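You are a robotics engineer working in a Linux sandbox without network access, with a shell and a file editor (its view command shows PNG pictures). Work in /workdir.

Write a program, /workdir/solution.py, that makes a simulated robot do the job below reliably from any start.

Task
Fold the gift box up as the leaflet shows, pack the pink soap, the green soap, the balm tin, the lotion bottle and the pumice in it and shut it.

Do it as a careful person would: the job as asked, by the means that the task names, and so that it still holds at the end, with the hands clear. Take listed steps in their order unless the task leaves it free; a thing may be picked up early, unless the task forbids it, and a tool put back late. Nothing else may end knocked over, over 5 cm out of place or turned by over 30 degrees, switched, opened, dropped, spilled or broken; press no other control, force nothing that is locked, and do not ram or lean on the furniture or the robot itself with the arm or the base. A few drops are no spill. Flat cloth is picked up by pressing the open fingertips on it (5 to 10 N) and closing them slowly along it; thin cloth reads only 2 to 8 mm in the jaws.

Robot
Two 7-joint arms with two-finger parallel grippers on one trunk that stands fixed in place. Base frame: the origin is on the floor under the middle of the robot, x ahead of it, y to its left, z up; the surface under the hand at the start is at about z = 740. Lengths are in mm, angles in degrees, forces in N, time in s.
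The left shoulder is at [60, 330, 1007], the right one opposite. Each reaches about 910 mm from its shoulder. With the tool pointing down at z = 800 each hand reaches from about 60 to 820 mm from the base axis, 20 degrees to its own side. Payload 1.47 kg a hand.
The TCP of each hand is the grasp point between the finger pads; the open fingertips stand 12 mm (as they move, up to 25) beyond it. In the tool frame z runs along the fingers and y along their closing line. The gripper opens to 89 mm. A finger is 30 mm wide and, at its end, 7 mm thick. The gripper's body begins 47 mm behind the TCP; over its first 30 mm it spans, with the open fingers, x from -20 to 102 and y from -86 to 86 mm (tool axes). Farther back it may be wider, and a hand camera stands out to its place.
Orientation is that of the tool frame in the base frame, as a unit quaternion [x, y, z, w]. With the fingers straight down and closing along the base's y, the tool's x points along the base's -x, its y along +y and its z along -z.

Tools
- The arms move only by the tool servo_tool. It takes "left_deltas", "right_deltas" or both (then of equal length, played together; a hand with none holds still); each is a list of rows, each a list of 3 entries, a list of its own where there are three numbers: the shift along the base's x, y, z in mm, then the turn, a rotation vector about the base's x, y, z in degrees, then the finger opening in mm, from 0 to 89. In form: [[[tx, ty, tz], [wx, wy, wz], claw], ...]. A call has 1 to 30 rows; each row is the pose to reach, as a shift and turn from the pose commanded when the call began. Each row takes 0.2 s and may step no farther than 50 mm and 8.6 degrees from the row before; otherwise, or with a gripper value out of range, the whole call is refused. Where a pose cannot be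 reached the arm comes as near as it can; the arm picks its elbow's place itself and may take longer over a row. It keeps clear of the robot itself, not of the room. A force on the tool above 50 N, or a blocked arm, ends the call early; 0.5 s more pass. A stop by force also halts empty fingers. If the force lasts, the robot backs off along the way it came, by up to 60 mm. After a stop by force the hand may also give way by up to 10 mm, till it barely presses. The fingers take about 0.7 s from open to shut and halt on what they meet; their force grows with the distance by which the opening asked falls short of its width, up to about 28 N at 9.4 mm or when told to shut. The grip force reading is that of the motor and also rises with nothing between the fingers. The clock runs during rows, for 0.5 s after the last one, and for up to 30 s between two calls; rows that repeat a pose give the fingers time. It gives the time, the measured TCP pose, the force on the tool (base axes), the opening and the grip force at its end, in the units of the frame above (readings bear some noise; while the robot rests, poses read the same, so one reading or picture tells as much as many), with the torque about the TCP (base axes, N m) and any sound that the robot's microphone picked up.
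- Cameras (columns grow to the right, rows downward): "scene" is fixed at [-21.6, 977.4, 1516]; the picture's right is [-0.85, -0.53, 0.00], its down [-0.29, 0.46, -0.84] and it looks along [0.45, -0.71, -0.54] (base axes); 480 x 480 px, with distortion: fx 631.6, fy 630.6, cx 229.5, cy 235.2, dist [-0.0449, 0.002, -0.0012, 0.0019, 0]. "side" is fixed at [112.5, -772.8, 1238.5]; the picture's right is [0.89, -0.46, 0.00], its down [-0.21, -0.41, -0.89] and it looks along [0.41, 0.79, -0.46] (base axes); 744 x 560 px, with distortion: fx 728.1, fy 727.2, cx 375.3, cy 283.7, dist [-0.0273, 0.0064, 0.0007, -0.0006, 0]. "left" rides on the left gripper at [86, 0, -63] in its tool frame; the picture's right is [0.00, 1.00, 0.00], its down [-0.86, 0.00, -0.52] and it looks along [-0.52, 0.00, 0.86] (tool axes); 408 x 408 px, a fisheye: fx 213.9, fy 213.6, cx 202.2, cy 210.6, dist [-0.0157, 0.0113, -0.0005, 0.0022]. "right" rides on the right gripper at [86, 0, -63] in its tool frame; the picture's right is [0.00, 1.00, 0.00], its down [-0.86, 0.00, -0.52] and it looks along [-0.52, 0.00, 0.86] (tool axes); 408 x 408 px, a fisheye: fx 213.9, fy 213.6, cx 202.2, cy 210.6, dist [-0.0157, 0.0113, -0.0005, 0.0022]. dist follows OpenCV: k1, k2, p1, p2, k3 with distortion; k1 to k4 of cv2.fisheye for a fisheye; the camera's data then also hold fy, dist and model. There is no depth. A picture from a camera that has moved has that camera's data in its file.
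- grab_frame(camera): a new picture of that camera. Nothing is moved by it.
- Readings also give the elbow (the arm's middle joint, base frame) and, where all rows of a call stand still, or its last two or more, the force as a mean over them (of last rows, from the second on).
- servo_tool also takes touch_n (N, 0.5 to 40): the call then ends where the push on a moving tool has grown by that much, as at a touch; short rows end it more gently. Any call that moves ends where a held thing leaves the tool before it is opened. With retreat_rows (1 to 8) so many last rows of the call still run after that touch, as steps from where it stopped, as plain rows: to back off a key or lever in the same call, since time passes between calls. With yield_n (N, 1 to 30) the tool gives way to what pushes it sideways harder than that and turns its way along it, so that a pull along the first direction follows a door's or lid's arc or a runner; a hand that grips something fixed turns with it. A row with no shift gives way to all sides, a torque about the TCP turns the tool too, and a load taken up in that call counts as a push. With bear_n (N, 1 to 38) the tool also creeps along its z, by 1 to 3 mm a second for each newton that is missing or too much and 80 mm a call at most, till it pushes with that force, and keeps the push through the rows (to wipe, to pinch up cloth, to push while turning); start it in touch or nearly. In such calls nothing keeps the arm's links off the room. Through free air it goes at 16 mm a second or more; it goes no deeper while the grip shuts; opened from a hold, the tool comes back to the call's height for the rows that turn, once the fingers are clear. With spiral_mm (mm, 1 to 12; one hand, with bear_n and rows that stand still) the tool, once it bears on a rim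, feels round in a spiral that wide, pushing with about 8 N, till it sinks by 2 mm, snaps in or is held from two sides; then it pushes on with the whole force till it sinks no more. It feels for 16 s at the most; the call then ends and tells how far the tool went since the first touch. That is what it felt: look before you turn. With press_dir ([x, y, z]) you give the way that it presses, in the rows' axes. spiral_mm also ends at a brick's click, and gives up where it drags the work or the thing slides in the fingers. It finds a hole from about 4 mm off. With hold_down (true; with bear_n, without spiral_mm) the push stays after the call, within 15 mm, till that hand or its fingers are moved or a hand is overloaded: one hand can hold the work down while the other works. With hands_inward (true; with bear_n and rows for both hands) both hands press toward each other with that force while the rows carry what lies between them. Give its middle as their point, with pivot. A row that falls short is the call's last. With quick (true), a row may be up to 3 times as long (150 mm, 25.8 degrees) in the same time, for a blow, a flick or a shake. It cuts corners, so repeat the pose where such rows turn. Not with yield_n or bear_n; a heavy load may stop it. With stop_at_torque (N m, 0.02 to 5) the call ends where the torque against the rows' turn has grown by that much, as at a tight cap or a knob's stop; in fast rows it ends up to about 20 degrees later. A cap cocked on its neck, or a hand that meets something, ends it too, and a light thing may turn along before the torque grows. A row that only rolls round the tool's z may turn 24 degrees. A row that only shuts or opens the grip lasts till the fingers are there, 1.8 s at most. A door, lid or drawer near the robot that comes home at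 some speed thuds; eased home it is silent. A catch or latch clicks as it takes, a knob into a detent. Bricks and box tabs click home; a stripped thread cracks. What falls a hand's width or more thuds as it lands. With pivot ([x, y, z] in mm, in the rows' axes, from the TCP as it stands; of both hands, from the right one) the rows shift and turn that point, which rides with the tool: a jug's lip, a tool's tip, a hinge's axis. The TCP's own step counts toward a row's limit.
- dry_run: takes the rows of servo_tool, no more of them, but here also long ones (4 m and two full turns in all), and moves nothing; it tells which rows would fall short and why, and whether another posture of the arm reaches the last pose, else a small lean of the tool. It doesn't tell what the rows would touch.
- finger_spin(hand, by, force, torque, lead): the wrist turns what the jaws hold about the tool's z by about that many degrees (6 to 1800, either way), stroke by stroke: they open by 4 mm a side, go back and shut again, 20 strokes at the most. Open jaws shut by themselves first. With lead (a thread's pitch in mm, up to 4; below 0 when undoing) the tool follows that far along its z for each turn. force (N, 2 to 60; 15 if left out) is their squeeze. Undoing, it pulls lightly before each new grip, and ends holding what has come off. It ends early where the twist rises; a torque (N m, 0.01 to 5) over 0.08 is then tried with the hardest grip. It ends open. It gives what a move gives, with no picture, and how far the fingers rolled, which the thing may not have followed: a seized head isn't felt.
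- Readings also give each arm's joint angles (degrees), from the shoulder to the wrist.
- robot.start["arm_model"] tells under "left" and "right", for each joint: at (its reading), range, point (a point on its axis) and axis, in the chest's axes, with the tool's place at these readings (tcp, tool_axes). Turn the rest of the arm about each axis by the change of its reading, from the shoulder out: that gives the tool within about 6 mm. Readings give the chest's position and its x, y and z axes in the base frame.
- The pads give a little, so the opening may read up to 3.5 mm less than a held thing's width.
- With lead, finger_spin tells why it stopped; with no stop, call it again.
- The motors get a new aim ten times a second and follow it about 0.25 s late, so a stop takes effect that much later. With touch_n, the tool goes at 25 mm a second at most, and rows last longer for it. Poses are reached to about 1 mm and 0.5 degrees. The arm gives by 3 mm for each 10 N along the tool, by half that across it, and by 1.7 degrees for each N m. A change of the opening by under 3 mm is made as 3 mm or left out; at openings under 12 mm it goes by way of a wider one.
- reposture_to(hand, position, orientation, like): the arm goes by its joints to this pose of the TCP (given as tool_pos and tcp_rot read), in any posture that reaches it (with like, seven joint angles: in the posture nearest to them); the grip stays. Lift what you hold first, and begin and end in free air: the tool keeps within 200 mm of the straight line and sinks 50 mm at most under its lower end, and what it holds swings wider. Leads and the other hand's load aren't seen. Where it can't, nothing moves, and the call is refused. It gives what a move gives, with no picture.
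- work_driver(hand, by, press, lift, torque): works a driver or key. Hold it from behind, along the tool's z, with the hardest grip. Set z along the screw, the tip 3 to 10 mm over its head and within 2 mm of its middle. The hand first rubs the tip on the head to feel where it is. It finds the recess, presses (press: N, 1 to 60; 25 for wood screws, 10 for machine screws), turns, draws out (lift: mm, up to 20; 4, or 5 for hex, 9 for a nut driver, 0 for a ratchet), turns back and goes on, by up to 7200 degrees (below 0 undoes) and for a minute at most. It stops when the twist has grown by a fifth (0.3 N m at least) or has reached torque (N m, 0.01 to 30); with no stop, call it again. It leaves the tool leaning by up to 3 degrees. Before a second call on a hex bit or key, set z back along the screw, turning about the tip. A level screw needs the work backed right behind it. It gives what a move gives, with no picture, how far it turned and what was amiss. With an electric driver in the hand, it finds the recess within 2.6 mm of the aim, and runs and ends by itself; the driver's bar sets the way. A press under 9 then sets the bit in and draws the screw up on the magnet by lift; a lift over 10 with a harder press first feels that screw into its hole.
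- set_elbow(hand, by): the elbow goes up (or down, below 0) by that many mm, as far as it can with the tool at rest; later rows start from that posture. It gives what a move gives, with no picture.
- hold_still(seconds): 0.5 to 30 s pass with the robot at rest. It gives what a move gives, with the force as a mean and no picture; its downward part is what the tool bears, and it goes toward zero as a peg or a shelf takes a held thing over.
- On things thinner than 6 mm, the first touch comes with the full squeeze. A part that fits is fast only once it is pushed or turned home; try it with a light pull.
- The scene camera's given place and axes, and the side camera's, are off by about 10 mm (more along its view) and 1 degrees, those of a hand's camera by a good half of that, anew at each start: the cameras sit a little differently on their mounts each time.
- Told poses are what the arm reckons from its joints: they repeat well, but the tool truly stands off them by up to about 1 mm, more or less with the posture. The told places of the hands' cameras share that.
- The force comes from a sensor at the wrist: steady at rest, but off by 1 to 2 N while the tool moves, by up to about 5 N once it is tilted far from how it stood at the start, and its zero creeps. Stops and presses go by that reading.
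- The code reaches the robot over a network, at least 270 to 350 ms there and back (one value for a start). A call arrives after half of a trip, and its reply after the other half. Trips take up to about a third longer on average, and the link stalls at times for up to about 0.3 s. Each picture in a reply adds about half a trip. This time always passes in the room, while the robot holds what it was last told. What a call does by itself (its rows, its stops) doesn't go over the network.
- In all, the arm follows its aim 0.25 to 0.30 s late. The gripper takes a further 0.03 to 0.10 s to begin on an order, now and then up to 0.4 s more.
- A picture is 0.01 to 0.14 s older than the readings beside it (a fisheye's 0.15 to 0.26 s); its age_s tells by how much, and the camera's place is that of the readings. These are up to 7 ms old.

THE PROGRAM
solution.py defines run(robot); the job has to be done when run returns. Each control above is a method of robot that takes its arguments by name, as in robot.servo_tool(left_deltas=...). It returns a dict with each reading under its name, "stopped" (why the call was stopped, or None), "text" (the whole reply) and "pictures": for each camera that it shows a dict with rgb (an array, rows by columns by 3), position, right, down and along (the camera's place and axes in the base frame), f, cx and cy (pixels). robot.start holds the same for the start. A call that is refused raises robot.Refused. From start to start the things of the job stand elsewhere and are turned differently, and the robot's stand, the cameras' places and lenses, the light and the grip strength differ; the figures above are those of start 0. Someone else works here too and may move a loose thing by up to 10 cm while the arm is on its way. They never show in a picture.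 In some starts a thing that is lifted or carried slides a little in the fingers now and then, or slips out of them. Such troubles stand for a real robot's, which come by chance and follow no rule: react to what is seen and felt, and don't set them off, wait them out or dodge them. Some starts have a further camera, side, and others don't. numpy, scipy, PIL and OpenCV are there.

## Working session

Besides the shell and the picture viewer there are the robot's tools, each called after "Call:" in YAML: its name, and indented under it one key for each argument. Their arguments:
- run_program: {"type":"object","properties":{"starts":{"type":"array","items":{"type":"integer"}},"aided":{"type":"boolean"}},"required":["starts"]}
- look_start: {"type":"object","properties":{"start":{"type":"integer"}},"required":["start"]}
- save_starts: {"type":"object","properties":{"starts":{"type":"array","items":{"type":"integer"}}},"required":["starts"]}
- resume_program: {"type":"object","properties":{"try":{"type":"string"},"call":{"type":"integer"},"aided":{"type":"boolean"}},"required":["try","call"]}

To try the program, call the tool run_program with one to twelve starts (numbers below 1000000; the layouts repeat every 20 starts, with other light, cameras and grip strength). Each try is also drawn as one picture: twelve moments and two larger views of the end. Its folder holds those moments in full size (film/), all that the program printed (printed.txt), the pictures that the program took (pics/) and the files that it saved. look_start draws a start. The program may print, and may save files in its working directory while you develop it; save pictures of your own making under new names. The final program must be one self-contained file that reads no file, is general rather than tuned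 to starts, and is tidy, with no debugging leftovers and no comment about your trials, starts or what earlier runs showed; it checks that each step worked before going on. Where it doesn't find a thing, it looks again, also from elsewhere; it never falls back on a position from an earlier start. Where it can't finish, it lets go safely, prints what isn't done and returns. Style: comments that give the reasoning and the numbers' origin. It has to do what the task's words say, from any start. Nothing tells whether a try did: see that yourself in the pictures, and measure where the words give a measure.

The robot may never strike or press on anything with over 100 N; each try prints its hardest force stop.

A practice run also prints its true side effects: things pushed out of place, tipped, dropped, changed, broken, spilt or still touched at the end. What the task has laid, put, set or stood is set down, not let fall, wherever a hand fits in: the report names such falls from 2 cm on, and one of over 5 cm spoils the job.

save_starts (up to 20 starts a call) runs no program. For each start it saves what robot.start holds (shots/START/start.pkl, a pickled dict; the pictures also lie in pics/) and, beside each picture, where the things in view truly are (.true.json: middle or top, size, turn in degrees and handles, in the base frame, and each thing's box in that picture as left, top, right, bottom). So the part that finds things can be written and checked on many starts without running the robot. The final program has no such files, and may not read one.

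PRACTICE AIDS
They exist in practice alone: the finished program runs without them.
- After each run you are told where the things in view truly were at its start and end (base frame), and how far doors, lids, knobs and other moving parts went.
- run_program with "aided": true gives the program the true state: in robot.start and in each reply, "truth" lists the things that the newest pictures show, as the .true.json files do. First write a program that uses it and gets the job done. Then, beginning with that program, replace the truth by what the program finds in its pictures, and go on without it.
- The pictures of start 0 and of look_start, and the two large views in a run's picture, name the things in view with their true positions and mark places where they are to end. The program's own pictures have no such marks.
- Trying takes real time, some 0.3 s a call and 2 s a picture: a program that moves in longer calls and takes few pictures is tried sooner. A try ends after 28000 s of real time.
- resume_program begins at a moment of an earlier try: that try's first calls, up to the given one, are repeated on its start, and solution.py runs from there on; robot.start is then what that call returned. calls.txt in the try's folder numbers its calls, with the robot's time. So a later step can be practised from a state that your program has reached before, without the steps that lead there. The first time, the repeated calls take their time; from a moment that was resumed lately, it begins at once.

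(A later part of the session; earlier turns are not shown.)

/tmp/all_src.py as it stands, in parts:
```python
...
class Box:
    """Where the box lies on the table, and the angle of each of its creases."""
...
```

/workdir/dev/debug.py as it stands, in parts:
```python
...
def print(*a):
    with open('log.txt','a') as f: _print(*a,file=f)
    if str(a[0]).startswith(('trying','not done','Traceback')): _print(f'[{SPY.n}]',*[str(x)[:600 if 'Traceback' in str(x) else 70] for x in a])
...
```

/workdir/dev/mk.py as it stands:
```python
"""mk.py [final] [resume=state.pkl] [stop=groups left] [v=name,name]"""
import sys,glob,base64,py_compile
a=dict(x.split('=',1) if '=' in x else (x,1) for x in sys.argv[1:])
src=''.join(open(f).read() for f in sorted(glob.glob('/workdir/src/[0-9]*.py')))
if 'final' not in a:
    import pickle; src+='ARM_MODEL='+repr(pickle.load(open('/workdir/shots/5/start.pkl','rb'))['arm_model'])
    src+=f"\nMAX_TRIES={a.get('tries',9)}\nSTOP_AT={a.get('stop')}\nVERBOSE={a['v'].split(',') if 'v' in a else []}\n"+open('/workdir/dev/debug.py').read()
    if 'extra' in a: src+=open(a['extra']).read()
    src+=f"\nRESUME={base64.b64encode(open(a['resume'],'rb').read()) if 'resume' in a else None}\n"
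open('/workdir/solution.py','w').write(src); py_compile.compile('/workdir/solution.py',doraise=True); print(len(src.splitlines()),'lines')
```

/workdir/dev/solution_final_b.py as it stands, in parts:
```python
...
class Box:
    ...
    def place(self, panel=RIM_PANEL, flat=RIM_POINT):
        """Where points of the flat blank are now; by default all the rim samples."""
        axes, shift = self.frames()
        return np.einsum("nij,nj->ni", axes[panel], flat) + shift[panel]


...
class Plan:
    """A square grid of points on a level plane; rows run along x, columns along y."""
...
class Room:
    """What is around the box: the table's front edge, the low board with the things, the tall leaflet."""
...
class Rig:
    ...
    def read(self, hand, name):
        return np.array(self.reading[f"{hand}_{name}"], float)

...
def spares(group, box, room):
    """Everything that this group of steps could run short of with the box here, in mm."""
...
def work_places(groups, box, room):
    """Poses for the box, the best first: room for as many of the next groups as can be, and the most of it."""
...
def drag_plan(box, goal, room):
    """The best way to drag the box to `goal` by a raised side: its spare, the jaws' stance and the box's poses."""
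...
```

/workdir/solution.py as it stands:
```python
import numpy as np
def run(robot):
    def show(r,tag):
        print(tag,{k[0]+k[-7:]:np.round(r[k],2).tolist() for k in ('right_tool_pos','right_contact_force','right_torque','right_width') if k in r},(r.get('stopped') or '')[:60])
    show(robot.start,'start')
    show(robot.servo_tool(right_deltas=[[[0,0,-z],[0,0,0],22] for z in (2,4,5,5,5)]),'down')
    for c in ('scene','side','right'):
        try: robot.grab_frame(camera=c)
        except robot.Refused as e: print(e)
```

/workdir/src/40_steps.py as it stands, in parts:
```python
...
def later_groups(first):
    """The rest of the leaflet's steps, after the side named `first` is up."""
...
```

View /workdir/m.png

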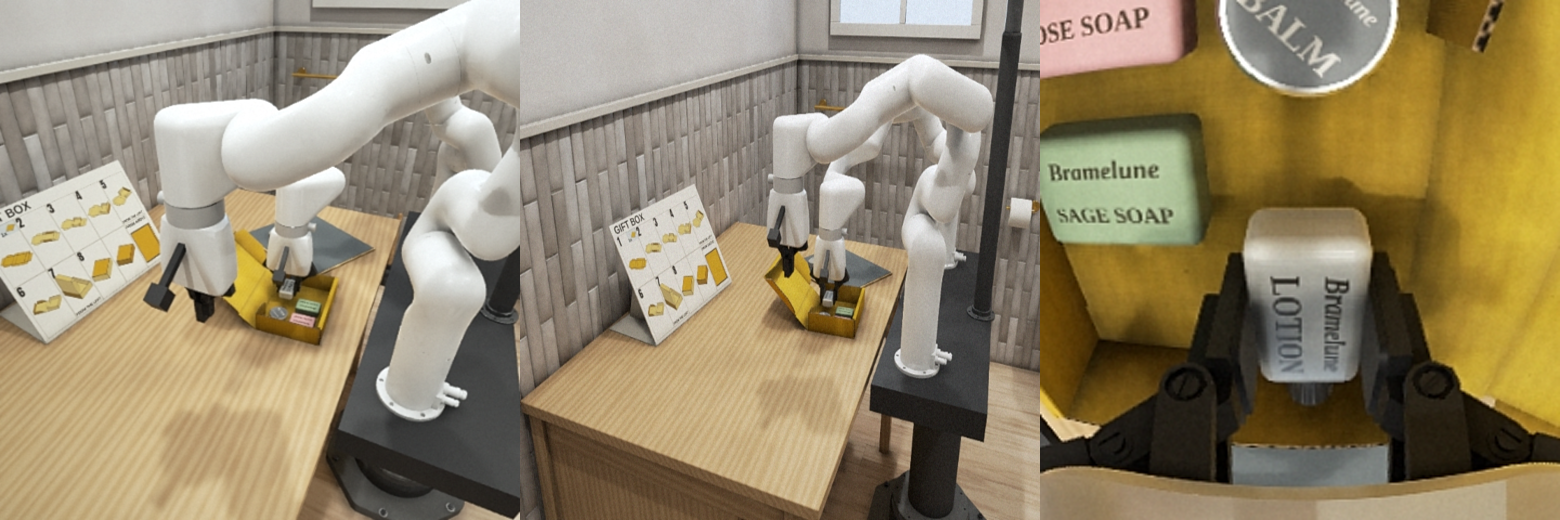

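```bash
cd /workdir; grep -n "inside\|found" runs/081_start114/log.txt | cut -c1-330 | tail -7; grep "see1" runs/081_start114/log.txt | tail -2 | cut -c1-120; cat dev/lib.py | head -30; cat > dev/t_110.py <<'EOF'
import sys,glob,pickle,zlib
exec(''.join(open(f).read() for f in sorted(glob.glob('/workdir/src/[0-9]*.py'))))
np.set_printoptions(precision=0,suppress=True,linewidth=200)
def load(p):
    st=pickle.loads(zlib.decompress(open(p,'rb').read()))
    r=Room.__new__(Room); r.plan=Plan((480,100),620,3.0); r.edge,r.low,r.tall=st['room'][0],st['room'][1].astype(float),st['room'][2].astype(float)
    return st,r,Box(*st['box']),later_groups(st['first'])[-st['left']:]
if __name__=='__main__':
    st,r,box,groups=load(sys.argv[1]); print('edge',r.edge,box.centre,box.yaw,np.array(list(spares(groups[0],box,r))))
    W=work_places(groups,box,r)
    for least,goal in W[:12]:
        print(round(least),goal.centre[:2],goal.yaw,'drag',round(drag_plan(box,goal,r)[0]),np.array(list(spares(groups[0],goal,r))))
    img=np.dstack([(r.low>0)*200,(r.tall>0)*200,np.full(r.low.shape,120)]).astype(np.uint8)
    for p in box.place():
        c=np.round((p[:2]-r.plan.points[0,0,:2])/3).astype(int); img[c[0],c[1]]=0
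    img[int((r.edge-r.plan.points[0,0,0])/3)]=255
    cv2.imwrite('/workdir/m.png',cv2.resize(img[::-1,::-1],None,fx=1.5,fy=1.5))
EOF
ls runs/081_start110/state*; python3 dev/t_110.py runs/081_start110/state_331.pkl; python3 dev/t_110.py runs/081_start110/state_367.pkl
```

```text
344:[431 947s]    inside {'gre': [2.0, -25.0], 'pin': [-53.0, -26.0]} {'pin': ([-56.0, -23.0, 13.0], 90), 'gre': ([0.0, -22.0, 13.0], 90)}
347:[434 953s]    found balm tin score 0.96 base 9.0 [ 414.7 -164.2] 113 [ 416. -165.  758.] -155.0 0
365:[451 990s]    inside {'gre': [2.0, -25.0], 'bal': [-46.0, 32.0], 'pin': [-54.0, -25.0]} {'pin': ([-56.0, -23.0, 13.0], 90), 'gre': ([-0.0, -22.0, 13.0], 90), 'bal': ([-48.0, 36.0, 12.0], 26)}
368:[454 997s]    found lotion bottle score 0.97 base 9.0 [ 562.4 -189.4] 25 [ 556. -193.  759.] -155.0 0
383:[468 1028s]    inside {'gre': [2.0, -25.0], 'bal': [-46.0, 32.0], 'pin': [-54.0, -25.0], 'lot': [34.0, 33.0]} {'pin': ([-57.0, -23.0, 13.0], 90), 'gre': ([-0.0, -22.0, 13.0], 90), 'bal': ([-48.0, 36.0, 12.0], 26), 'lot': ([41.0, 36.0, 13.0], 0)}
386:[471 1035s]    found pumice score 0.94 base 9.0 [ 584.8 -266.9] 27 [ 585. -268.  759.] -155.0 0
401:[486 1067s]    inside {'gre': [1.0, -25.0], 'bal': [-46.0, 32.0], 'pin': [-54.0, -25.0], 'pum': [55.0, -23.0], 'lot': [34.0, 33.0]} {'pin': ([-56.0, -23.0, 13.0], 90), 'gre': ([-1.0, -22.0, 13.0], 91), 'bal': ([-48.0, 36.0, 12.0], 26), 'lot': ([42.0, 36.0, 13.0], 0), 'pum': ([55.0, -20.0, 13.0], 89)}
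[468 1028s]   see1 116/151 box [362.1 162.4] -85.5 err [-2.6 -2.7] -0.5 bw=38/40 fl=106/103 lbe=88/94 lw=46/45 rbe=96/95
[486 1067s]   see1 116/151 box [362.  162.7] -85.5 err [-2.9 -2.7] -0.5 bw=38/40 fl=106/103 lbe=88/94 lw=46/45 rbe=96/95
import glob,json,os,sys,time
from PIL import Image
src=''.join(open(f).read() for f in sorted(glob.glob('/workdir/src/[0-9]*.py')))
open('/tmp/all_src.py','w').write(src)
exec(compile(src,'/tmp/all_src.py','exec'))
np.set_printoptions(precision=2,suppress=True,linewidth=200)
def pic(png):
    c=json.load(open(png[:-4]+'.json')); c['rgb']=np.array(Image.open(png).convert('RGB')); return c
def hand_of(f): return 'left' if f.endswith('left.png') else 'right'
def truth(s):
    T={}
    for f in glob.glob(f'/workdir/shots/{s%20}/pics/*.true.json'):
        for t in json.load(open(f))['things']: T[t['name']]=t
    return T
def draw(view,box,scale=2,width=3):
    im=cv2.resize(view.rgb.astype(np.uint8),None,fx=scale,fy=scale,interpolation=cv2.INTER_CUBIC)
    for u in view.project(box.place()): cv2.circle(im,tuple(np.round((u+.5)*scale-.5).astype(int)),0,(0,0,255),-1)
    e,_=find_edges(view,box,width)
    for u,r in zip(e[2],edge_errors(view,box,e)): cv2.circle(im,tuple(np.round((u+.5)*scale-.5).astype(int)),1,(0,160,0) if abs(r)<1.5 else (255,0,0),-1)
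    return im
def sheet(ims,cols,out='/workdir/m.png'):
    h=max(i.shape[0] for i in ims); w=max(i.shape[1] for i in ims); o=np.zeros((h*((len(ims)+cols-1)//cols),w*cols,3),np.uint8)
    for k,i in enumerate(ims): o[k//cols*h:k//cols*h+i.shape[0],k%cols*w:k%cols*w+i.shape[1]]=i
    Image.fromarray(o).save(out)
FLAT={'gift box':(0,0),'back wall':(0,98.1),'front wall':(0,-98.1),'inner wall':(0,-152.7),'wall top':(0,-125.6),'lid':(0,191),'left side':(-120.6,0),'right side':(120.6,0),'left back ear':(-120.4,97.8),'right back ear':(120.4,97.8),'left front ear':(-120.4,-99.8),'right front ear':(120.4,-99.8),'left lid wing':(-110,194.3),'right lid wing':(110,194.3)}
def true_pose(files):
    T={}
    for f in files:
        for t in json.load(open(f))['things']: T[t['name'].replace('gift box ','')]=t
    A=np.array([FLAT[k] for k in FLAT if k in T]); B=np.array([T[k]['centre'][:2] for k in FLAT if k in T])
runs/081_start110/state_030.pkl
runs/081_start110/state_070.pkl
runs/081_start110/state_083.pkl
runs/081_start110/state_136.pkl
runs/081_start110/state_170.pkl
runs/081_start110/state_183.pkl
runs/081_start110/state_248.pkl
runs/081_start110/state_261.pkl
runs/081_start110/state_331.pkl
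runs/081_start110/state_344.pkl
runs/081_start110/state_367.pkl
runs/081_start110/state_390.pkl
runs/081_start110/state_413.pkl
runs/081_start110/state_436.pkl
edge 333.0 [429. 216. 740.] -74.655448544878 [ 58. 164. -45. 257. 309. -63. 130. -63. 130. -47.  21. 370.  23. 167.  32. 156.  55. 220.  62.]
-5 [433. 300.] -108 drag 25 [ 22. 114.   8. 257. 223.   4. 130.   4. 130.  39.  23. 370.   4. 163.  -1. 124.  -5. 163. 129.]
-6 [413. 260.] -97 drag 25 [ 22. 150.  -6. 257. 240.   2. 130.   2. 130.  31.  22. 370.  29. 166.  23. 146.  20. 215. 132.]
-9 [433. 320.] -108 drag 46 [ 43. 112.  22. 257. 223.  -9. 130.  -9. 130.  27.  19. 370.   2. 163.  -3. 115.  -7. 150. 115.]
-10 [413. 280.] -108 drag 13 [ 10. 134.  -5. 257. 203.  22. 130.  22. 130.  67.  22. 370.   3. 163.  -2. 135.  -5. 174. 157.]
-10 [413. 300.] -108 drag 29 [ 26. 133.  15. 257. 203.  19. 130.  19. 130.  55.  20. 370.   1. 163.  -4. 126.  -7. 165. 143.]
-11 [413. 280.] -97 drag 46 [ 43. 148.  11. 257. 240. -11. 130. -11. 130.  19.  22. 370.  26. 165.  21. 147.  18. 206. 119.]
-10 [413. 320.] -108 drag 46 [ 46. 132.  21. 257. 203.   6. 130.   6. 130.  42.  17. 370.  -1. 164.  -6. 117.  -9. 157. 128.]
-11 [433. 280.] -108 drag 7 [  4. 115. -11. 257. 223.  17. 130.  17. 130.  52.  22. 370.   6. 164.   1. 134.  -3. 171. 142.]
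-11 [453. 300.] -108 drag 29 [ 26.  94.  -0. 257. 243. -11. 130. -11. 130.  24.  23. 370.   6. 163.   1. 123.  -2. 156. 115.]
-11 [413. 340.] -108 drag 61 [ 67. 129.  19. 257. 203.  -8. 130.  -8. 130.  29.  13. 370.  -3. 157.  -8. 108. -11. 144. 114.]
-14 [413. 220.] -86 drag 26 [ 23. 167. -12. 257. 270. -14. 130. -14. 130.   8.  16. 370.  48. 167.  50. 150.  48. 215. 116.]
-14 [433. 260.] -97 drag 28 [ 25. 131. -12. 257. 260. -14. 130. -14. 130.  15.  22. 370.  31. 167.  26. 146.  23. 215. 117.]
edge 333.0 [410. 260. 740.] -97.01272705635256 [ 22. 153.  -5. 257. 237.   5. 130.   5. 130.  34.  22. 370.  28. 166.  23. 146.  20. 216. 135.]
-5 [433. 300.] -108 drag 25 [ 22. 114.   8. 257. 223.   4. 130.   4. 130.  39.  23. 370.   4. 163.  -1. 124.  -5. 163. 129.]
-6 [413. 260.] -97 drag 25 [ 22. 150.  -6. 257. 240.   2. 130.   2. 130.  31.  22. 370.  29. 166.  23. 146.  20. 215. 132.]
-9 [433. 320.] -108 drag 25 [ 43. 112.  22. 257. 223.  -9. 130.  -9. 130.  27.  19. 370.   2. 163.  -3. 115.  -7. 150. 115.]
-10 [413. 280.] -108 drag 12 [ 10. 134.  -5. 257. 203.  22. 130.  22. 130.  67.  22. 370.   3. 163.  -2. 135.  -5. 174. 157.]
-10 [413. 300.] -108 drag 25 [ 26. 133.  15. 257. 203.  19. 130.  19. 130.  55.  20. 370.   1. 163.  -4. 126.  -7. 165. 143.]
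-11 [413. 280.] -97 drag 25 [ 43. 148.  11. 257. 240. -11. 130. -11. 130.  19.  22. 370.  26. 165.  21. 147.  18. 206. 119.]
-10 [413. 320.] -108 drag 25 [ 46. 132.  21. 257. 203.   6. 130.   6. 130.  42.  17. 370.  -1. 164.  -6. 117.  -9. 157. 128.]
-11 [433. 280.] -108 drag 7 [  4. 115. -11. 257. 223.  17. 130.  17. 130.  52.  22. 370.   6. 164.   1. 134.  -3. 171. 142.]
-11 [453. 300.] -108 drag 25 [ 26.  94.  -0. 257. 243. -11. 130. -11. 130.  24.  23. 370.   6. 163.   1. 123.  -2. 156. 115.]
-11 [413. 340.] -108 drag 25 [ 67. 129.  19. 257. 203.  -8. 130.  -8. 130.  29.  13. 370.  -3. 157.  -8. 108. -11. 144. 114.]
-14 [433. 260.] -97 drag 25 [ 25. 131. -12. 257. 260. -14. 130. -14. 130.  15.  22. 370.  31. 167.  26. 146.  23. 215. 117.]
-14 [413. 220.] -86 drag 25 [ 23. 167. -12. 257. 270. -14. 130. -14. 130.   8.  16. 370.  48. 167.  50. 150.  48. 215. 116.]
```

View /workdir/m.png

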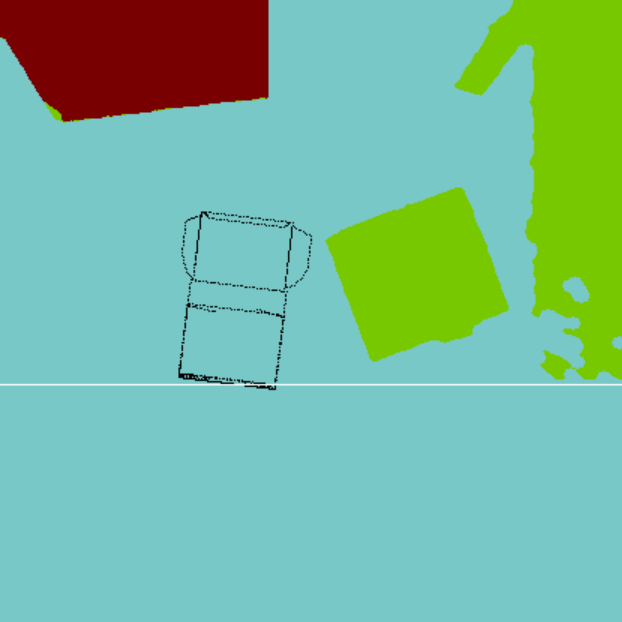

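```bash
cd /workdir && python3 dev/mk.py final && diff solution.py dev/solution_final_b.py && echo same; wc -l src/*.py; ls runs | tail -30
```

```text
1699 lines
same
   36 src/00_head.py
  146 src/10_geom.py
  220 src/20_vision.py
  139 src/25_room.py
  287 src/30_arms.py
  478 src/40_steps.py
   74 src/50_plan.py
  319 src/60_job.py
 1699 total
075_start100
075_start101
075_start102
075_start103
075_start104
075_start105
075_start106
075_start107
075_start108
075_start109
076_start109
077_start109
078_start109
079_start109
080_start110
080_start111
080_start112
080_start113
080_start114
080_start115
080_start116
080_start117
080_start118
080_start119
081_start110
081_start111
081_start113
081_start114
081_start118
082_start113
```

```bash
cd /workdir && cat src/00_head.py src/10_geom.py src/30_arms.py
```

```text
"""Fold the gift box as the leaflet shows, pack the five things in it and shut it.

One hand holds the blank down while a shut fingertip of the other lifts a
panel by its cut edge and folds it past upright, since card springs back by
about half.  The hand cameras calibrate themselves on the flat blank and then
follow the box by fitting a hinged model of it to its yellow outline, which
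also tells how far each fold has stayed.

Lengths are in mm, angles in degrees, forces in N.  Box frame: origin on the
table under the middle of the floor, X toward the right side, Y toward the lid.
"""
import contextlib
import math
from collections import namedtuple
from functools import lru_cache

import cv2
import numpy as np
from scipy.optimize import least_squares
from scipy.spatial.transform import Rotation

TABLE = 740.0                      # height of the table, from the task
UP = np.array([0.0, 0.0, 1.0])
HANDS = ("left", "right")
OTHER = {"left": "right", "right": "left"}
SIGN = {"left": -1, "right": 1}    # sign of X on that side of the box


class Upset(Exception):
    """A move went otherwise than planned: the hands must come up and look before anything is tried again."""


class Failed(Exception):
    """The job cannot be finished."""


# ---------------------------------------------------------------- geometry

def sind(a):
    return math.sin(math.radians(a))


def cosd(a):
    return math.cos(math.radians(a))


def wrap(a):
    return (a + 180) % 360 - 180


def heading(a):
    """Level unit vector at azimuth a."""
    return np.array([cosd(a), sind(a), 0.0])


def unit(v):
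    return v / np.linalg.norm(v)


def azimuth(v):
    return math.degrees(math.atan2(v[1], v[0]))


def turn(vector):
    return Rotation.from_rotvec(np.asarray(vector, float), degrees=True).as_matrix()


def turn_vector(matrix):
    return Rotation.from_matrix(matrix).as_rotvec(degrees=True)


def tool_axes(camera, lean=0.0, toward=0.0):
    """Fingers down, the camera on the side of azimuth `camera`, the body leaning toward an azimuth."""
    return turn(heading(toward + 90) * lean) @ turn(UP * camera) @ np.diag([1.0, -1.0, -1.0])


def split_axes(axes):
    """The reverse of tool_axes: the camera's azimuth, and the lean as a rotation vector."""
    body = -axes[:, 2]
    axis = np.cross(UP, body)
    size = np.linalg.norm(axis)
    lean = axis / size * math.degrees(math.atan2(size, body[2])) if size > 1e-9 else np.zeros(3)
    return azimuth((turn(-lean) @ axes)[:, 0]), lean


def both_ways(half):
    """An outline that is symmetric in X, from its right half."""
    return half + [(-x, y) for x, y in reversed(half)]


# The blank as measured in rectified pictures.  Each panel has its parent, a point of its crease,
# the azimuth in which it points away from that crease, and its outline, all lying flat.
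CARD = 2.6
SIDE_X, WALL_Y, EAR_Y, WING_X = 96.5, 74.1, 70.6, 92.0
TOP_Y, INNER_Y, LID_Y, FLAP_Y = -121.8, -129.2, 122.1, 260.2
SIDE_LENGTH, INNER_EDGE, FLAP_LENGTH, WING_LENGTH = 48.0, -176.0, 39.5, 40.0
PANELS = {
    "floor": (None, (0, 0), 0, both_ways([(SIDE_X, -WALL_Y), (SIDE_X, WALL_Y)])),
    "front wall": ("floor", (0, -WALL_Y), -90, both_ways([(96.5, TOP_Y), (96.5, -WALL_Y)])),
    "wall top": ("front wall", (0, TOP_Y), -90, both_ways([(94, INNER_Y), (94, TOP_Y)])),
    "inner wall": ("wall top", (0, INNER_Y), -90, both_ways(
        [(35, INNER_EDGE), (37, -179), (70, -179), (72, INNER_EDGE), (91.2, INNER_EDGE), (93.8, INNER_Y)])),
    "back wall": ("floor", (0, WALL_Y), 90, both_ways([(96.5, WALL_Y), (96.5, LID_Y)])),
    "lid": ("back wall", (0, LID_Y), 90, both_ways([(WING_X, LID_Y), (WING_X, FLAP_Y)])),
    "flap": ("lid", (0, FLAP_Y), 90, both_ways([(87.3, FLAP_Y), (75.6, FLAP_Y + FLAP_LENGTH)])),
}
for _side, _s in SIGN.items():
    for _name, _parent, (_x, _y), _out, _outline in (
            ("side", "floor", (SIDE_X, 0), 90 - 90 * _s,
             [(SIDE_X, -EAR_Y), (144.5, -EAR_Y), (144.5, EAR_Y), (SIDE_X, EAR_Y)]),
            ("front ear", _side + " side", (120, -EAR_Y), -90,
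             [(99, -EAR_Y), (99, -131.5), (133, -131.5), (142.7, -112), (142.7, -EAR_Y)]),
            ("back ear", _side + " side", (120, EAR_Y), 90,
             [(99, EAR_Y), (99, 125.6), (133, 125.6), (142.7, 106), (142.7, EAR_Y)]),
            ("wing", "lid", (WING_X, 190), 90 - 90 * _s,
             [(WING_X, 127.3), (111, 136.5), (123.5, 154), (132, 174), (132, 238), (WING_X, 253.7)])):
        PANELS[f"{_side} {_name}"] = (_parent, (_s * _x, _y), _out, [(_s * x, y) for x, y in _outline])


def rim_samples(spacing=5.0):
    """Points along all panel rims in the card's middle plane: panel number, place, outward direction."""
    rows = []
    for number, (_, _, _, outline) in enumerate(PANELS.values()):
        corners = np.array(outline, float)
        sense = np.sign(cv2.contourArea(corners.astype(np.float32), True))
        for a, b in zip(corners, np.roll(corners, -1, axis=0)):
            length = np.linalg.norm(b - a)
            out = sense * np.array([b[1] - a[1], a[0] - b[0]]) / length
            count = max(1, round(length / spacing))
            rows += [[number, *(a + (b - a) * i / count), CARD / 2, *out, 0, i > 0] for i in range(count)]
    rows = np.array(rows)
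    return rows[:, 0].astype(int), rows[:, 1:4], rows[:, 4:7], rows[:, 7] > 0


RIM_PANEL, RIM_POINT, RIM_OUT, RIM_STRAIGHT = rim_samples()


@lru_cache(maxsize=64)
def panel_frames(angles):
    """For each panel, the rotation and the shift in the box frame that take it from flat to folded."""
    frames = {None: (np.eye(3), np.zeros(3))}
    for (name, (parent, crease, out, _)), angle in zip(PANELS.items(), angles):
        axes, shift = frames[parent]
        folded = axes @ turn(heading(out - 90) * angle)
        frames[name] = (folded, shift + (axes - folded) @ [*crease, CARD / 2])
    return np.array([frames[name][0] for name in PANELS]), np.array([frames[name][1] for name in PANELS])


class Box:
    """Where the box lies on the table, and the angle of each of its creases."""

    def __init__(self, x, y, yaw, folds=None):
        self.centre, self.yaw = np.array([x, y, TABLE]), yaw
        self.X, self.Y = heading(yaw), heading(yaw + 90)
        self.basis = np.array([self.X, self.Y, UP]).T
        self.folds = {**dict.fromkeys(PANELS, 0.0), **(folds or {})}

    def at(self, x, y, z=0.0):
        return self.centre + self.basis @ [x, y, z]

    def local(self, point):
        return (point - self.centre) @ self.basis

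    def toward(self, angle):
        return heading(self.yaw + angle)

    def moved(self, x, y, yaw):
        return Box(x, y, yaw, self.folds)

    def folded(self, folds):
        return Box(*self.centre[:2], self.yaw, {**self.folds, **folds})

    def frames(self):
        axes, shift = panel_frames(tuple(self.folds.values()))
        return self.basis @ axes, self.centre + shift @ self.basis.T

    def place(self, panel=RIM_PANEL, flat=RIM_POINT):
        """Where points of the flat blank are now; by default all the rim samples."""
        axes, shift = self.frames()
        return np.einsum("nij,nj->ni", axes[panel], flat) + shift[panel]


# ---------------------------------------------------------------- moving the arms

SHOULDER = {"left": np.array([60.0, 330.0, 1007.0]), "right": np.array([60.0, -330.0, 1007.0])}
# From the arm model: the two long links, and how far the wrist joint sits behind and beside the TCP.
UPPER_ARM, FOREARM, WRIST_BEHIND, WRIST_BESIDE = 297.7, 351.2, 247.0, 76.0
HALF_FINGER = 15.0
# Balls (x, y, z in the tool frame, and radius) that cover the gripper's body and its camera.
BODY_BALLS = [(0, s * y, z, r) for s in (-1, 1) for y, z, r in ((32, -72, 30), (26, -110, 36), (15, -145, 42))] + [
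    (0, 0, -180, 42), (0, 0, -215, 42), (-45, 0, -115, 28), (94, 0, -77, 27), (60, 0, -100, 10)]

Pose = namedtuple("Pose", "tcp axes width")


def tip_length(width):
    """How far the fingertips stand beyond the TCP; they swing on an arc as they open."""
    return np.interp(width, [0, 30, 45, 60, 75, 89], [23.6, 24.3, 23.8, 22.4, 19.3, 14.4])


def tip_pose(tip, axes, width=0.0):
    return Pose(tip - axes[:, 2] * tip_length(width), axes, width)


def shifted(pose, by):
    return pose._replace(tcp=pose.tcp + by)


def lifted(pose, height):
    """The pose with its fingertips at least `height` above the table."""
    return shifted(pose, UP * max(0.0, TABLE + height - pose.tcp[2] - pose.axes[2, 2] * tip_length(pose.width)))


class Arm:
    """How an arm stands at a pose, with its elbow where it was read, or else up and swung outward by `swing`."""

    def __init__(self, hand, pose, elbow=None, swing=0):
        shoulder, along = SHOULDER[hand], pose.axes[:, 2]
        wrist = neck = pose.tcp - WRIST_BEHIND * along
        for _ in range(2):
            span = np.linalg.norm(wrist - shoulder)
            out = (wrist - shoulder) / span
            bend = np.clip((UPPER_ARM ** 2 + span ** 2 - FOREARM ** 2) / (2 * UPPER_ARM * span), -1, 1)
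            up, aside = unit(UP - out * out[2]), unit(np.array([out[1], -out[0], 0])) * SIGN[hand]
            self.elbow = elbow if elbow is not None else shoulder + UPPER_ARM * (
                out * bend + (up * cosd(swing) + aside * sind(swing)) * math.sqrt(1 - bend ** 2))
            ahead = unit(neck - self.elbow - along * ((neck - self.elbow) @ along))
            wrist = neck - WRIST_BESIDE * ahead
        span = np.linalg.norm(wrist - shoulder)
        # Reach to spare, short of a straight elbow and of one folded so far that the wrist meets the shoulder.
        self.spare = min(UPPER_ARM + FOREARM - 12 - span, span - 148)
        # The last joint is at zero when the camera points away from the elbow.
        self.roll = math.degrees(math.atan2(ahead @ pose.axes[:, 1], ahead @ pose.axes[:, 0]))
        self.azimuth = azimuth(wrist - shoulder)

        half = pose.width / 2
        gripper = np.array([(0, s * y, z, r) for s in (-1, 1) for y, z, r in (
            (half + 3, 12, 16), (half + 5, -15, 17), (32 + 0.76 * half, -45, 20))] + BODY_BALLS, float)
        gripper[:, :3] = pose.tcp + gripper[:, :3] @ pose.axes.T
        across = np.cross(along, ahead)
        self.balls = np.vstack([gripper, [[*(wrist + k * across), 52] for k in (-45, 0, 45)],
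                                [[*(end + (self.elbow - end) * k / 5), 58]
                                 for end in (wrist, shoulder) for k in range(1, 6)]])
        # The other shoulder's housing stands 100 mm off its axis, on a side that changes with that arm's posture.
        x, y, z = (self.balls[:, :3] - SHOULDER[OTHER[hand]]).T
        self.spare = min(self.spare, (np.hypot(np.maximum(np.hypot(x, y) - 100, 0), z) - 62 - self.balls[:, 3]).min())

    def gap(self, other):
        apart = np.linalg.norm(self.balls[:, None, :3] - other.balls[:, :3], axis=2)
        return (apart - self.balls[:, None, 3] - other.balls[:, 3]).min()

    def distance(self, points):
        return (np.linalg.norm(self.balls[:, None, :3] - points, axis=2) - self.balls[:, 3:]).min()

    def clearance(self, room):
        return (room.clearance(self.balls[:, :3]) - self.balls[:, 3]).min()


def joint_angles(model, hand, pose, arm):
    """The angles at which the robot's own model of the arm stands as `arm` does."""
    chest, side = SHOULDER[hand] * UP, -SIGN[hand]

    def errors(angles):
        axes, shift, joints = np.eye(3), chest, []
        for point, axis, change in zip(np.array(model["point"]), np.array(model["axis"]), angles - model["at"]):
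            joints.append(axes @ point + shift)
            axes = axes @ turn(unit(axis) * change)
            shift = joints[-1] - axes @ point
        askew = turn_vector(axes @ np.array(model["tool_axes"]).T @ pose.axes.T)
        return np.concatenate([axes @ model["tcp"] + shift - pose.tcp, 5 * askew, 0.1 * (joints[3] - arm.elbow)])

    guess = [-side * arm.azimuth, 20, 0, 90, 0, 70, np.clip(side * arm.roll, -170, 170)]
    return least_squares(errors, guess, bounds=np.array(model["range"]).T, max_nfev=40).x


class Rig:
    """The two arms: keeps the pose that each was last told, and cuts ways into rows."""

    def __init__(self, robot):
        self.robot, self.reading = robot, robot.start
        self.aim = {hand: self.measured(hand, min(89.0, robot.start[hand + "_width"])) for hand in HANDS}
        self.room = self.holder = None
        self.heard = ""

    def read(self, hand, name):
        return np.array(self.reading[f"{hand}_{name}"], float)

    def measured(self, hand, width):
        return Pose(self.read(hand, "tool_pos"), Rotation.from_quat(self.read(hand, "tcp_rot")).as_matrix(), width)

    def take_over(self, hand):
        """After a stop, a press or a shortfall, rows count from the measured pose."""
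        self.aim[hand] = self.measured(hand, self.aim[hand].width)

    def tip(self, hand):
        pose = self.measured(hand, self.aim[hand].width)
        return pose.tcp + pose.axes[:, 2] * tip_length(pose.width)

    def force(self, hand):
        return self.read(hand, "contact_force")

    def holds(self, hand):
        """Whether something keeps the jaws wider than they were told."""
        return self.read(hand, "width") > self.aim[hand].width + 1.2

    def arm(self, hand):
        return Arm(hand, self.aim[hand], self.read(hand, "elbow"))

    def rows(self, hand, way, step=40, angle=8):
        """Poses through `way`, turning the camera round the side on which the last joint stays in range."""
        rows, start = [], self.aim[hand]
        roll = -SIGN[hand] * self.read(hand, "joint angles")[6]
        for goal in way:
            (camera, lean), (goal_camera, goal_lean) = split_axes(start.axes), split_axes(goal.axes)
            spin = wrap(goal_camera - camera)
            roll += spin - wrap(Arm(hand, goal).azimuth - Arm(hand, start).azimuth)
            if abs(roll) > 180 and abs(spin) > 20:
                spin, roll = spin - math.copysign(360, roll), wrap(roll)
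            count = math.ceil(max(1, np.linalg.norm(goal.tcp - start.tcp) / step,
                                  math.hypot(spin, 1.1 * np.linalg.norm(goal_lean - lean)) / angle))
            rows += [Pose(start.tcp + (goal.tcp - start.tcp) * share,
                          turn(lean + (goal_lean - lean) * share) @ tool_axes(camera + spin * share), goal.width)
                     for share in np.arange(1, count + 1) / count]
            start = goal
        return rows

    def play(self, ways, step=40, angle=8, **options):
        """Move one hand or both through their ways.  Returns whether a touch ended the move."""
        rows = {hand: self.rows(hand, way, step, angle) for hand, way in ways.items()}
        length = max(map(len, rows.values()))
        rows = {hand: poses + poses[-1:] * (length - len(poses)) for hand, poses in rows.items()}
        size = 20                                    # so many rows never add up to a half turn
        for first in range(0, length, size):
            self.reading = self.robot.servo_tool(**options, **{
                hand + "_deltas": [[(pose.tcp - self.aim[hand].tcp).tolist(),
                                    turn_vector(pose.axes @ self.aim[hand].axes.T).tolist(), float(pose.width)]
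                                   for pose in poses[first:first + size]] for hand, poses in rows.items()})
            text, stopped = self.reading["text"], self.reading["stopped"]
            self.heard += " ".join(line for line in text.splitlines() if line.startswith("heard"))
            short = "out of reach" in text
            for hand, poses in rows.items():
                self.aim[hand] = poses[first:first + size][-1]
                if stopped or short or "bear_n" in options:
                    self.take_over(hand)
            if stopped and "touch_n" in options:
                return True
            if stopped or short:
                raise Upset(stopped or "a pose was out of reach")
        return False

    def go(self, hand, *way, **options):
        return self.play({hand: way}, **options)

    def shift(self, hand, by, **options):
        return self.go(hand, shifted(self.aim[hand], by), **options)

    def grip(self, hand, width):
        self.go(hand, self.aim[hand]._replace(width=width))

    def bear(self, hand, force, direction, rows=8, **options):
        self.go(hand, *[self.aim[hand]] * rows, bear_n=force, press_dir=direction.tolist(), **options)

    def wait(self, seconds):
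        self.reading = self.robot.hold_still(seconds=seconds)

    def rise(self, hand, height):
        """Straight up.  A holding finger eases off first, or the arm's spring would drag the box by 5 mm."""
        self.take_over(hand)
        if self.holder == hand:
            self.holder = None
            self.bear(hand, 2, -UP, yield_n=1)
        self.go(hand, shifted(self.aim[hand], UP * 8), lifted(shifted(self.aim[hand], UP * 8), height))
        self.take_over(hand)

    def spare_along(self, hand, way):
        """The least room, in mm, that the arm has on this way: from the other arm, the things and its limits."""
        other, spare = self.arm(OTHER[hand]), []
        for pose in self.rows(hand, way):
            arm = Arm(hand, pose)
            spare += [arm.gap(other), arm.spare + 20] + ([arm.clearance(self.room) + 15] if self.room else [])
        return min(spare)

    def parking(self, hand):
        """Out on the hand's own side, where the other arm never comes."""
        return tip_pose(np.array([380, -SIGN[hand] * 520, TABLE + 230]), tool_axes(-SIGN[hand] * 90))

    def travel(self, hand, goal, height):
        """Up, across with the fingertips at `height` or above, and down to `goal`; round the other arm."""
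        first, last = lifted(self.aim[hand], height), lifted(goal, height)
        aside = lifted(self.parking(hand), height)._replace(width=first.width)
        detours = [[], [first._replace(axes=last.axes)], [last._replace(axes=first.axes)],
                   [aside._replace(axes=first.axes), aside._replace(axes=last.axes)]]
        best = (-np.inf, None)
        for detour in detours:
            way = [first, *detour, last] + self.descent(last, goal)
            best = max(best, (self.spare_along(hand, way), way), key=lambda pair: pair[0])
            if best[0] > 15:
                break
            if self.holder is None and self.make_way(OTHER[hand], height):
                return self.travel(hand, goal, height)
        if best[0] < -5:
            raise Upset(f"there is no clear way for the {hand} hand")
        self.go(hand, *best[1])

    @staticmethod
    def descent(start, goal):
        """The last rows are short, so that the arm does not swing past the goal."""
        return [shifted(goal, UP * above) for above in (42, 20, 7, 0) if goal.tcp[2] + above < start.tcp[2] - 1]

    def approach(self, hand, goal):
        """Across at the present height and down to a goal that is near."""
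        above = shifted(goal, UP * max(0, self.aim[hand].tcp[2] - goal.tcp[2]))
        self.go(hand, above, *self.descent(above, goal))

    def make_way(self, hand, height):
        """Take a free hand out to its parking place without turning it.  Returns whether it had to move."""
        pose, place = self.aim[hand], self.parking(hand).tcp
        if np.linalg.norm(pose.tcp[:2] - place[:2]) < 30:
            return False
        camera = split_axes(pose.axes)[0]
        roll = -SIGN[hand] * self.read(hand, "joint angles")[6]
        swing = wrap(azimuth(place - SHOULDER[hand]) - Arm(hand, pose).azimuth)
        camera += np.clip(roll - swing, -150, 150) - (roll - swing)
        self.go(hand, lifted(pose, height), lifted(Pose(place, tool_axes(camera), pose.width), height))
        return True

    def jump(self, hand, goal, swing=0):
        """Go by the joints, through free air, into the posture that Arm reckons with."""
        like = joint_angles(self.robot.start["arm_model"][hand], hand, goal, Arm(hand, goal, swing=swing))
        try:
            self.reading = self.robot.reposture_to(hand=hand, position=goal.tcp.tolist(), like=like.tolist(),
                                                   orientation=Rotation.from_matrix(goal.axes).as_quat().tolist())
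            self.take_over(hand)
        except self.robot.Refused:
            self.go(hand, goal._replace(width=self.aim[hand].width))

    def wandered(self, hand, swing=0):
        """The arm picks its elbow's place itself; this is how far that is from the one that Arm reckons with."""
        return np.linalg.norm(self.read(hand, "elbow") - Arm(hand, self.aim[hand], swing=swing).elbow)

    def straighten(self, hand):
        if self.wandered(hand) > 150:                # on so long a way the tool swings wide
            self.make_way(hand, 230)
        if self.wandered(hand) > 60:
            self.jump(hand, self.aim[hand])

    def elbow_out(self, hand):
        """Swing the elbow away from the other arm, as far as the last joint's travel allows."""
        swing = max((swing for swing in (15, 30) if abs(Arm(hand, self.aim[hand], swing=swing).roll) < 155), default=0)
        if self.wandered(hand, swing) > 40:
            self.jump(hand, self.aim[hand], swing)

    def come_up(self, height):
        """Raise both hands, the holding one last.  One that the other arm hems in waits for it, or edges away."""
        waiting = sorted(HANDS, key=lambda hand: hand == self.holder)
        for attempt in range(8):
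            hand = waiting.pop(0)
            try:
                if attempt > 2:
                    steps = [shifted(self.aim[hand], 25 * heading(angle) + 5 * UP) for angle in range(0, 360, 45)]
                    self.go(hand, max(steps, key=lambda pose: self.spare_along(hand, [pose])))
                self.rise(hand, height)
            except Upset:
                waiting.append(hand)
            if not waiting:
                return
        raise Failed("the hands cannot come up")
```

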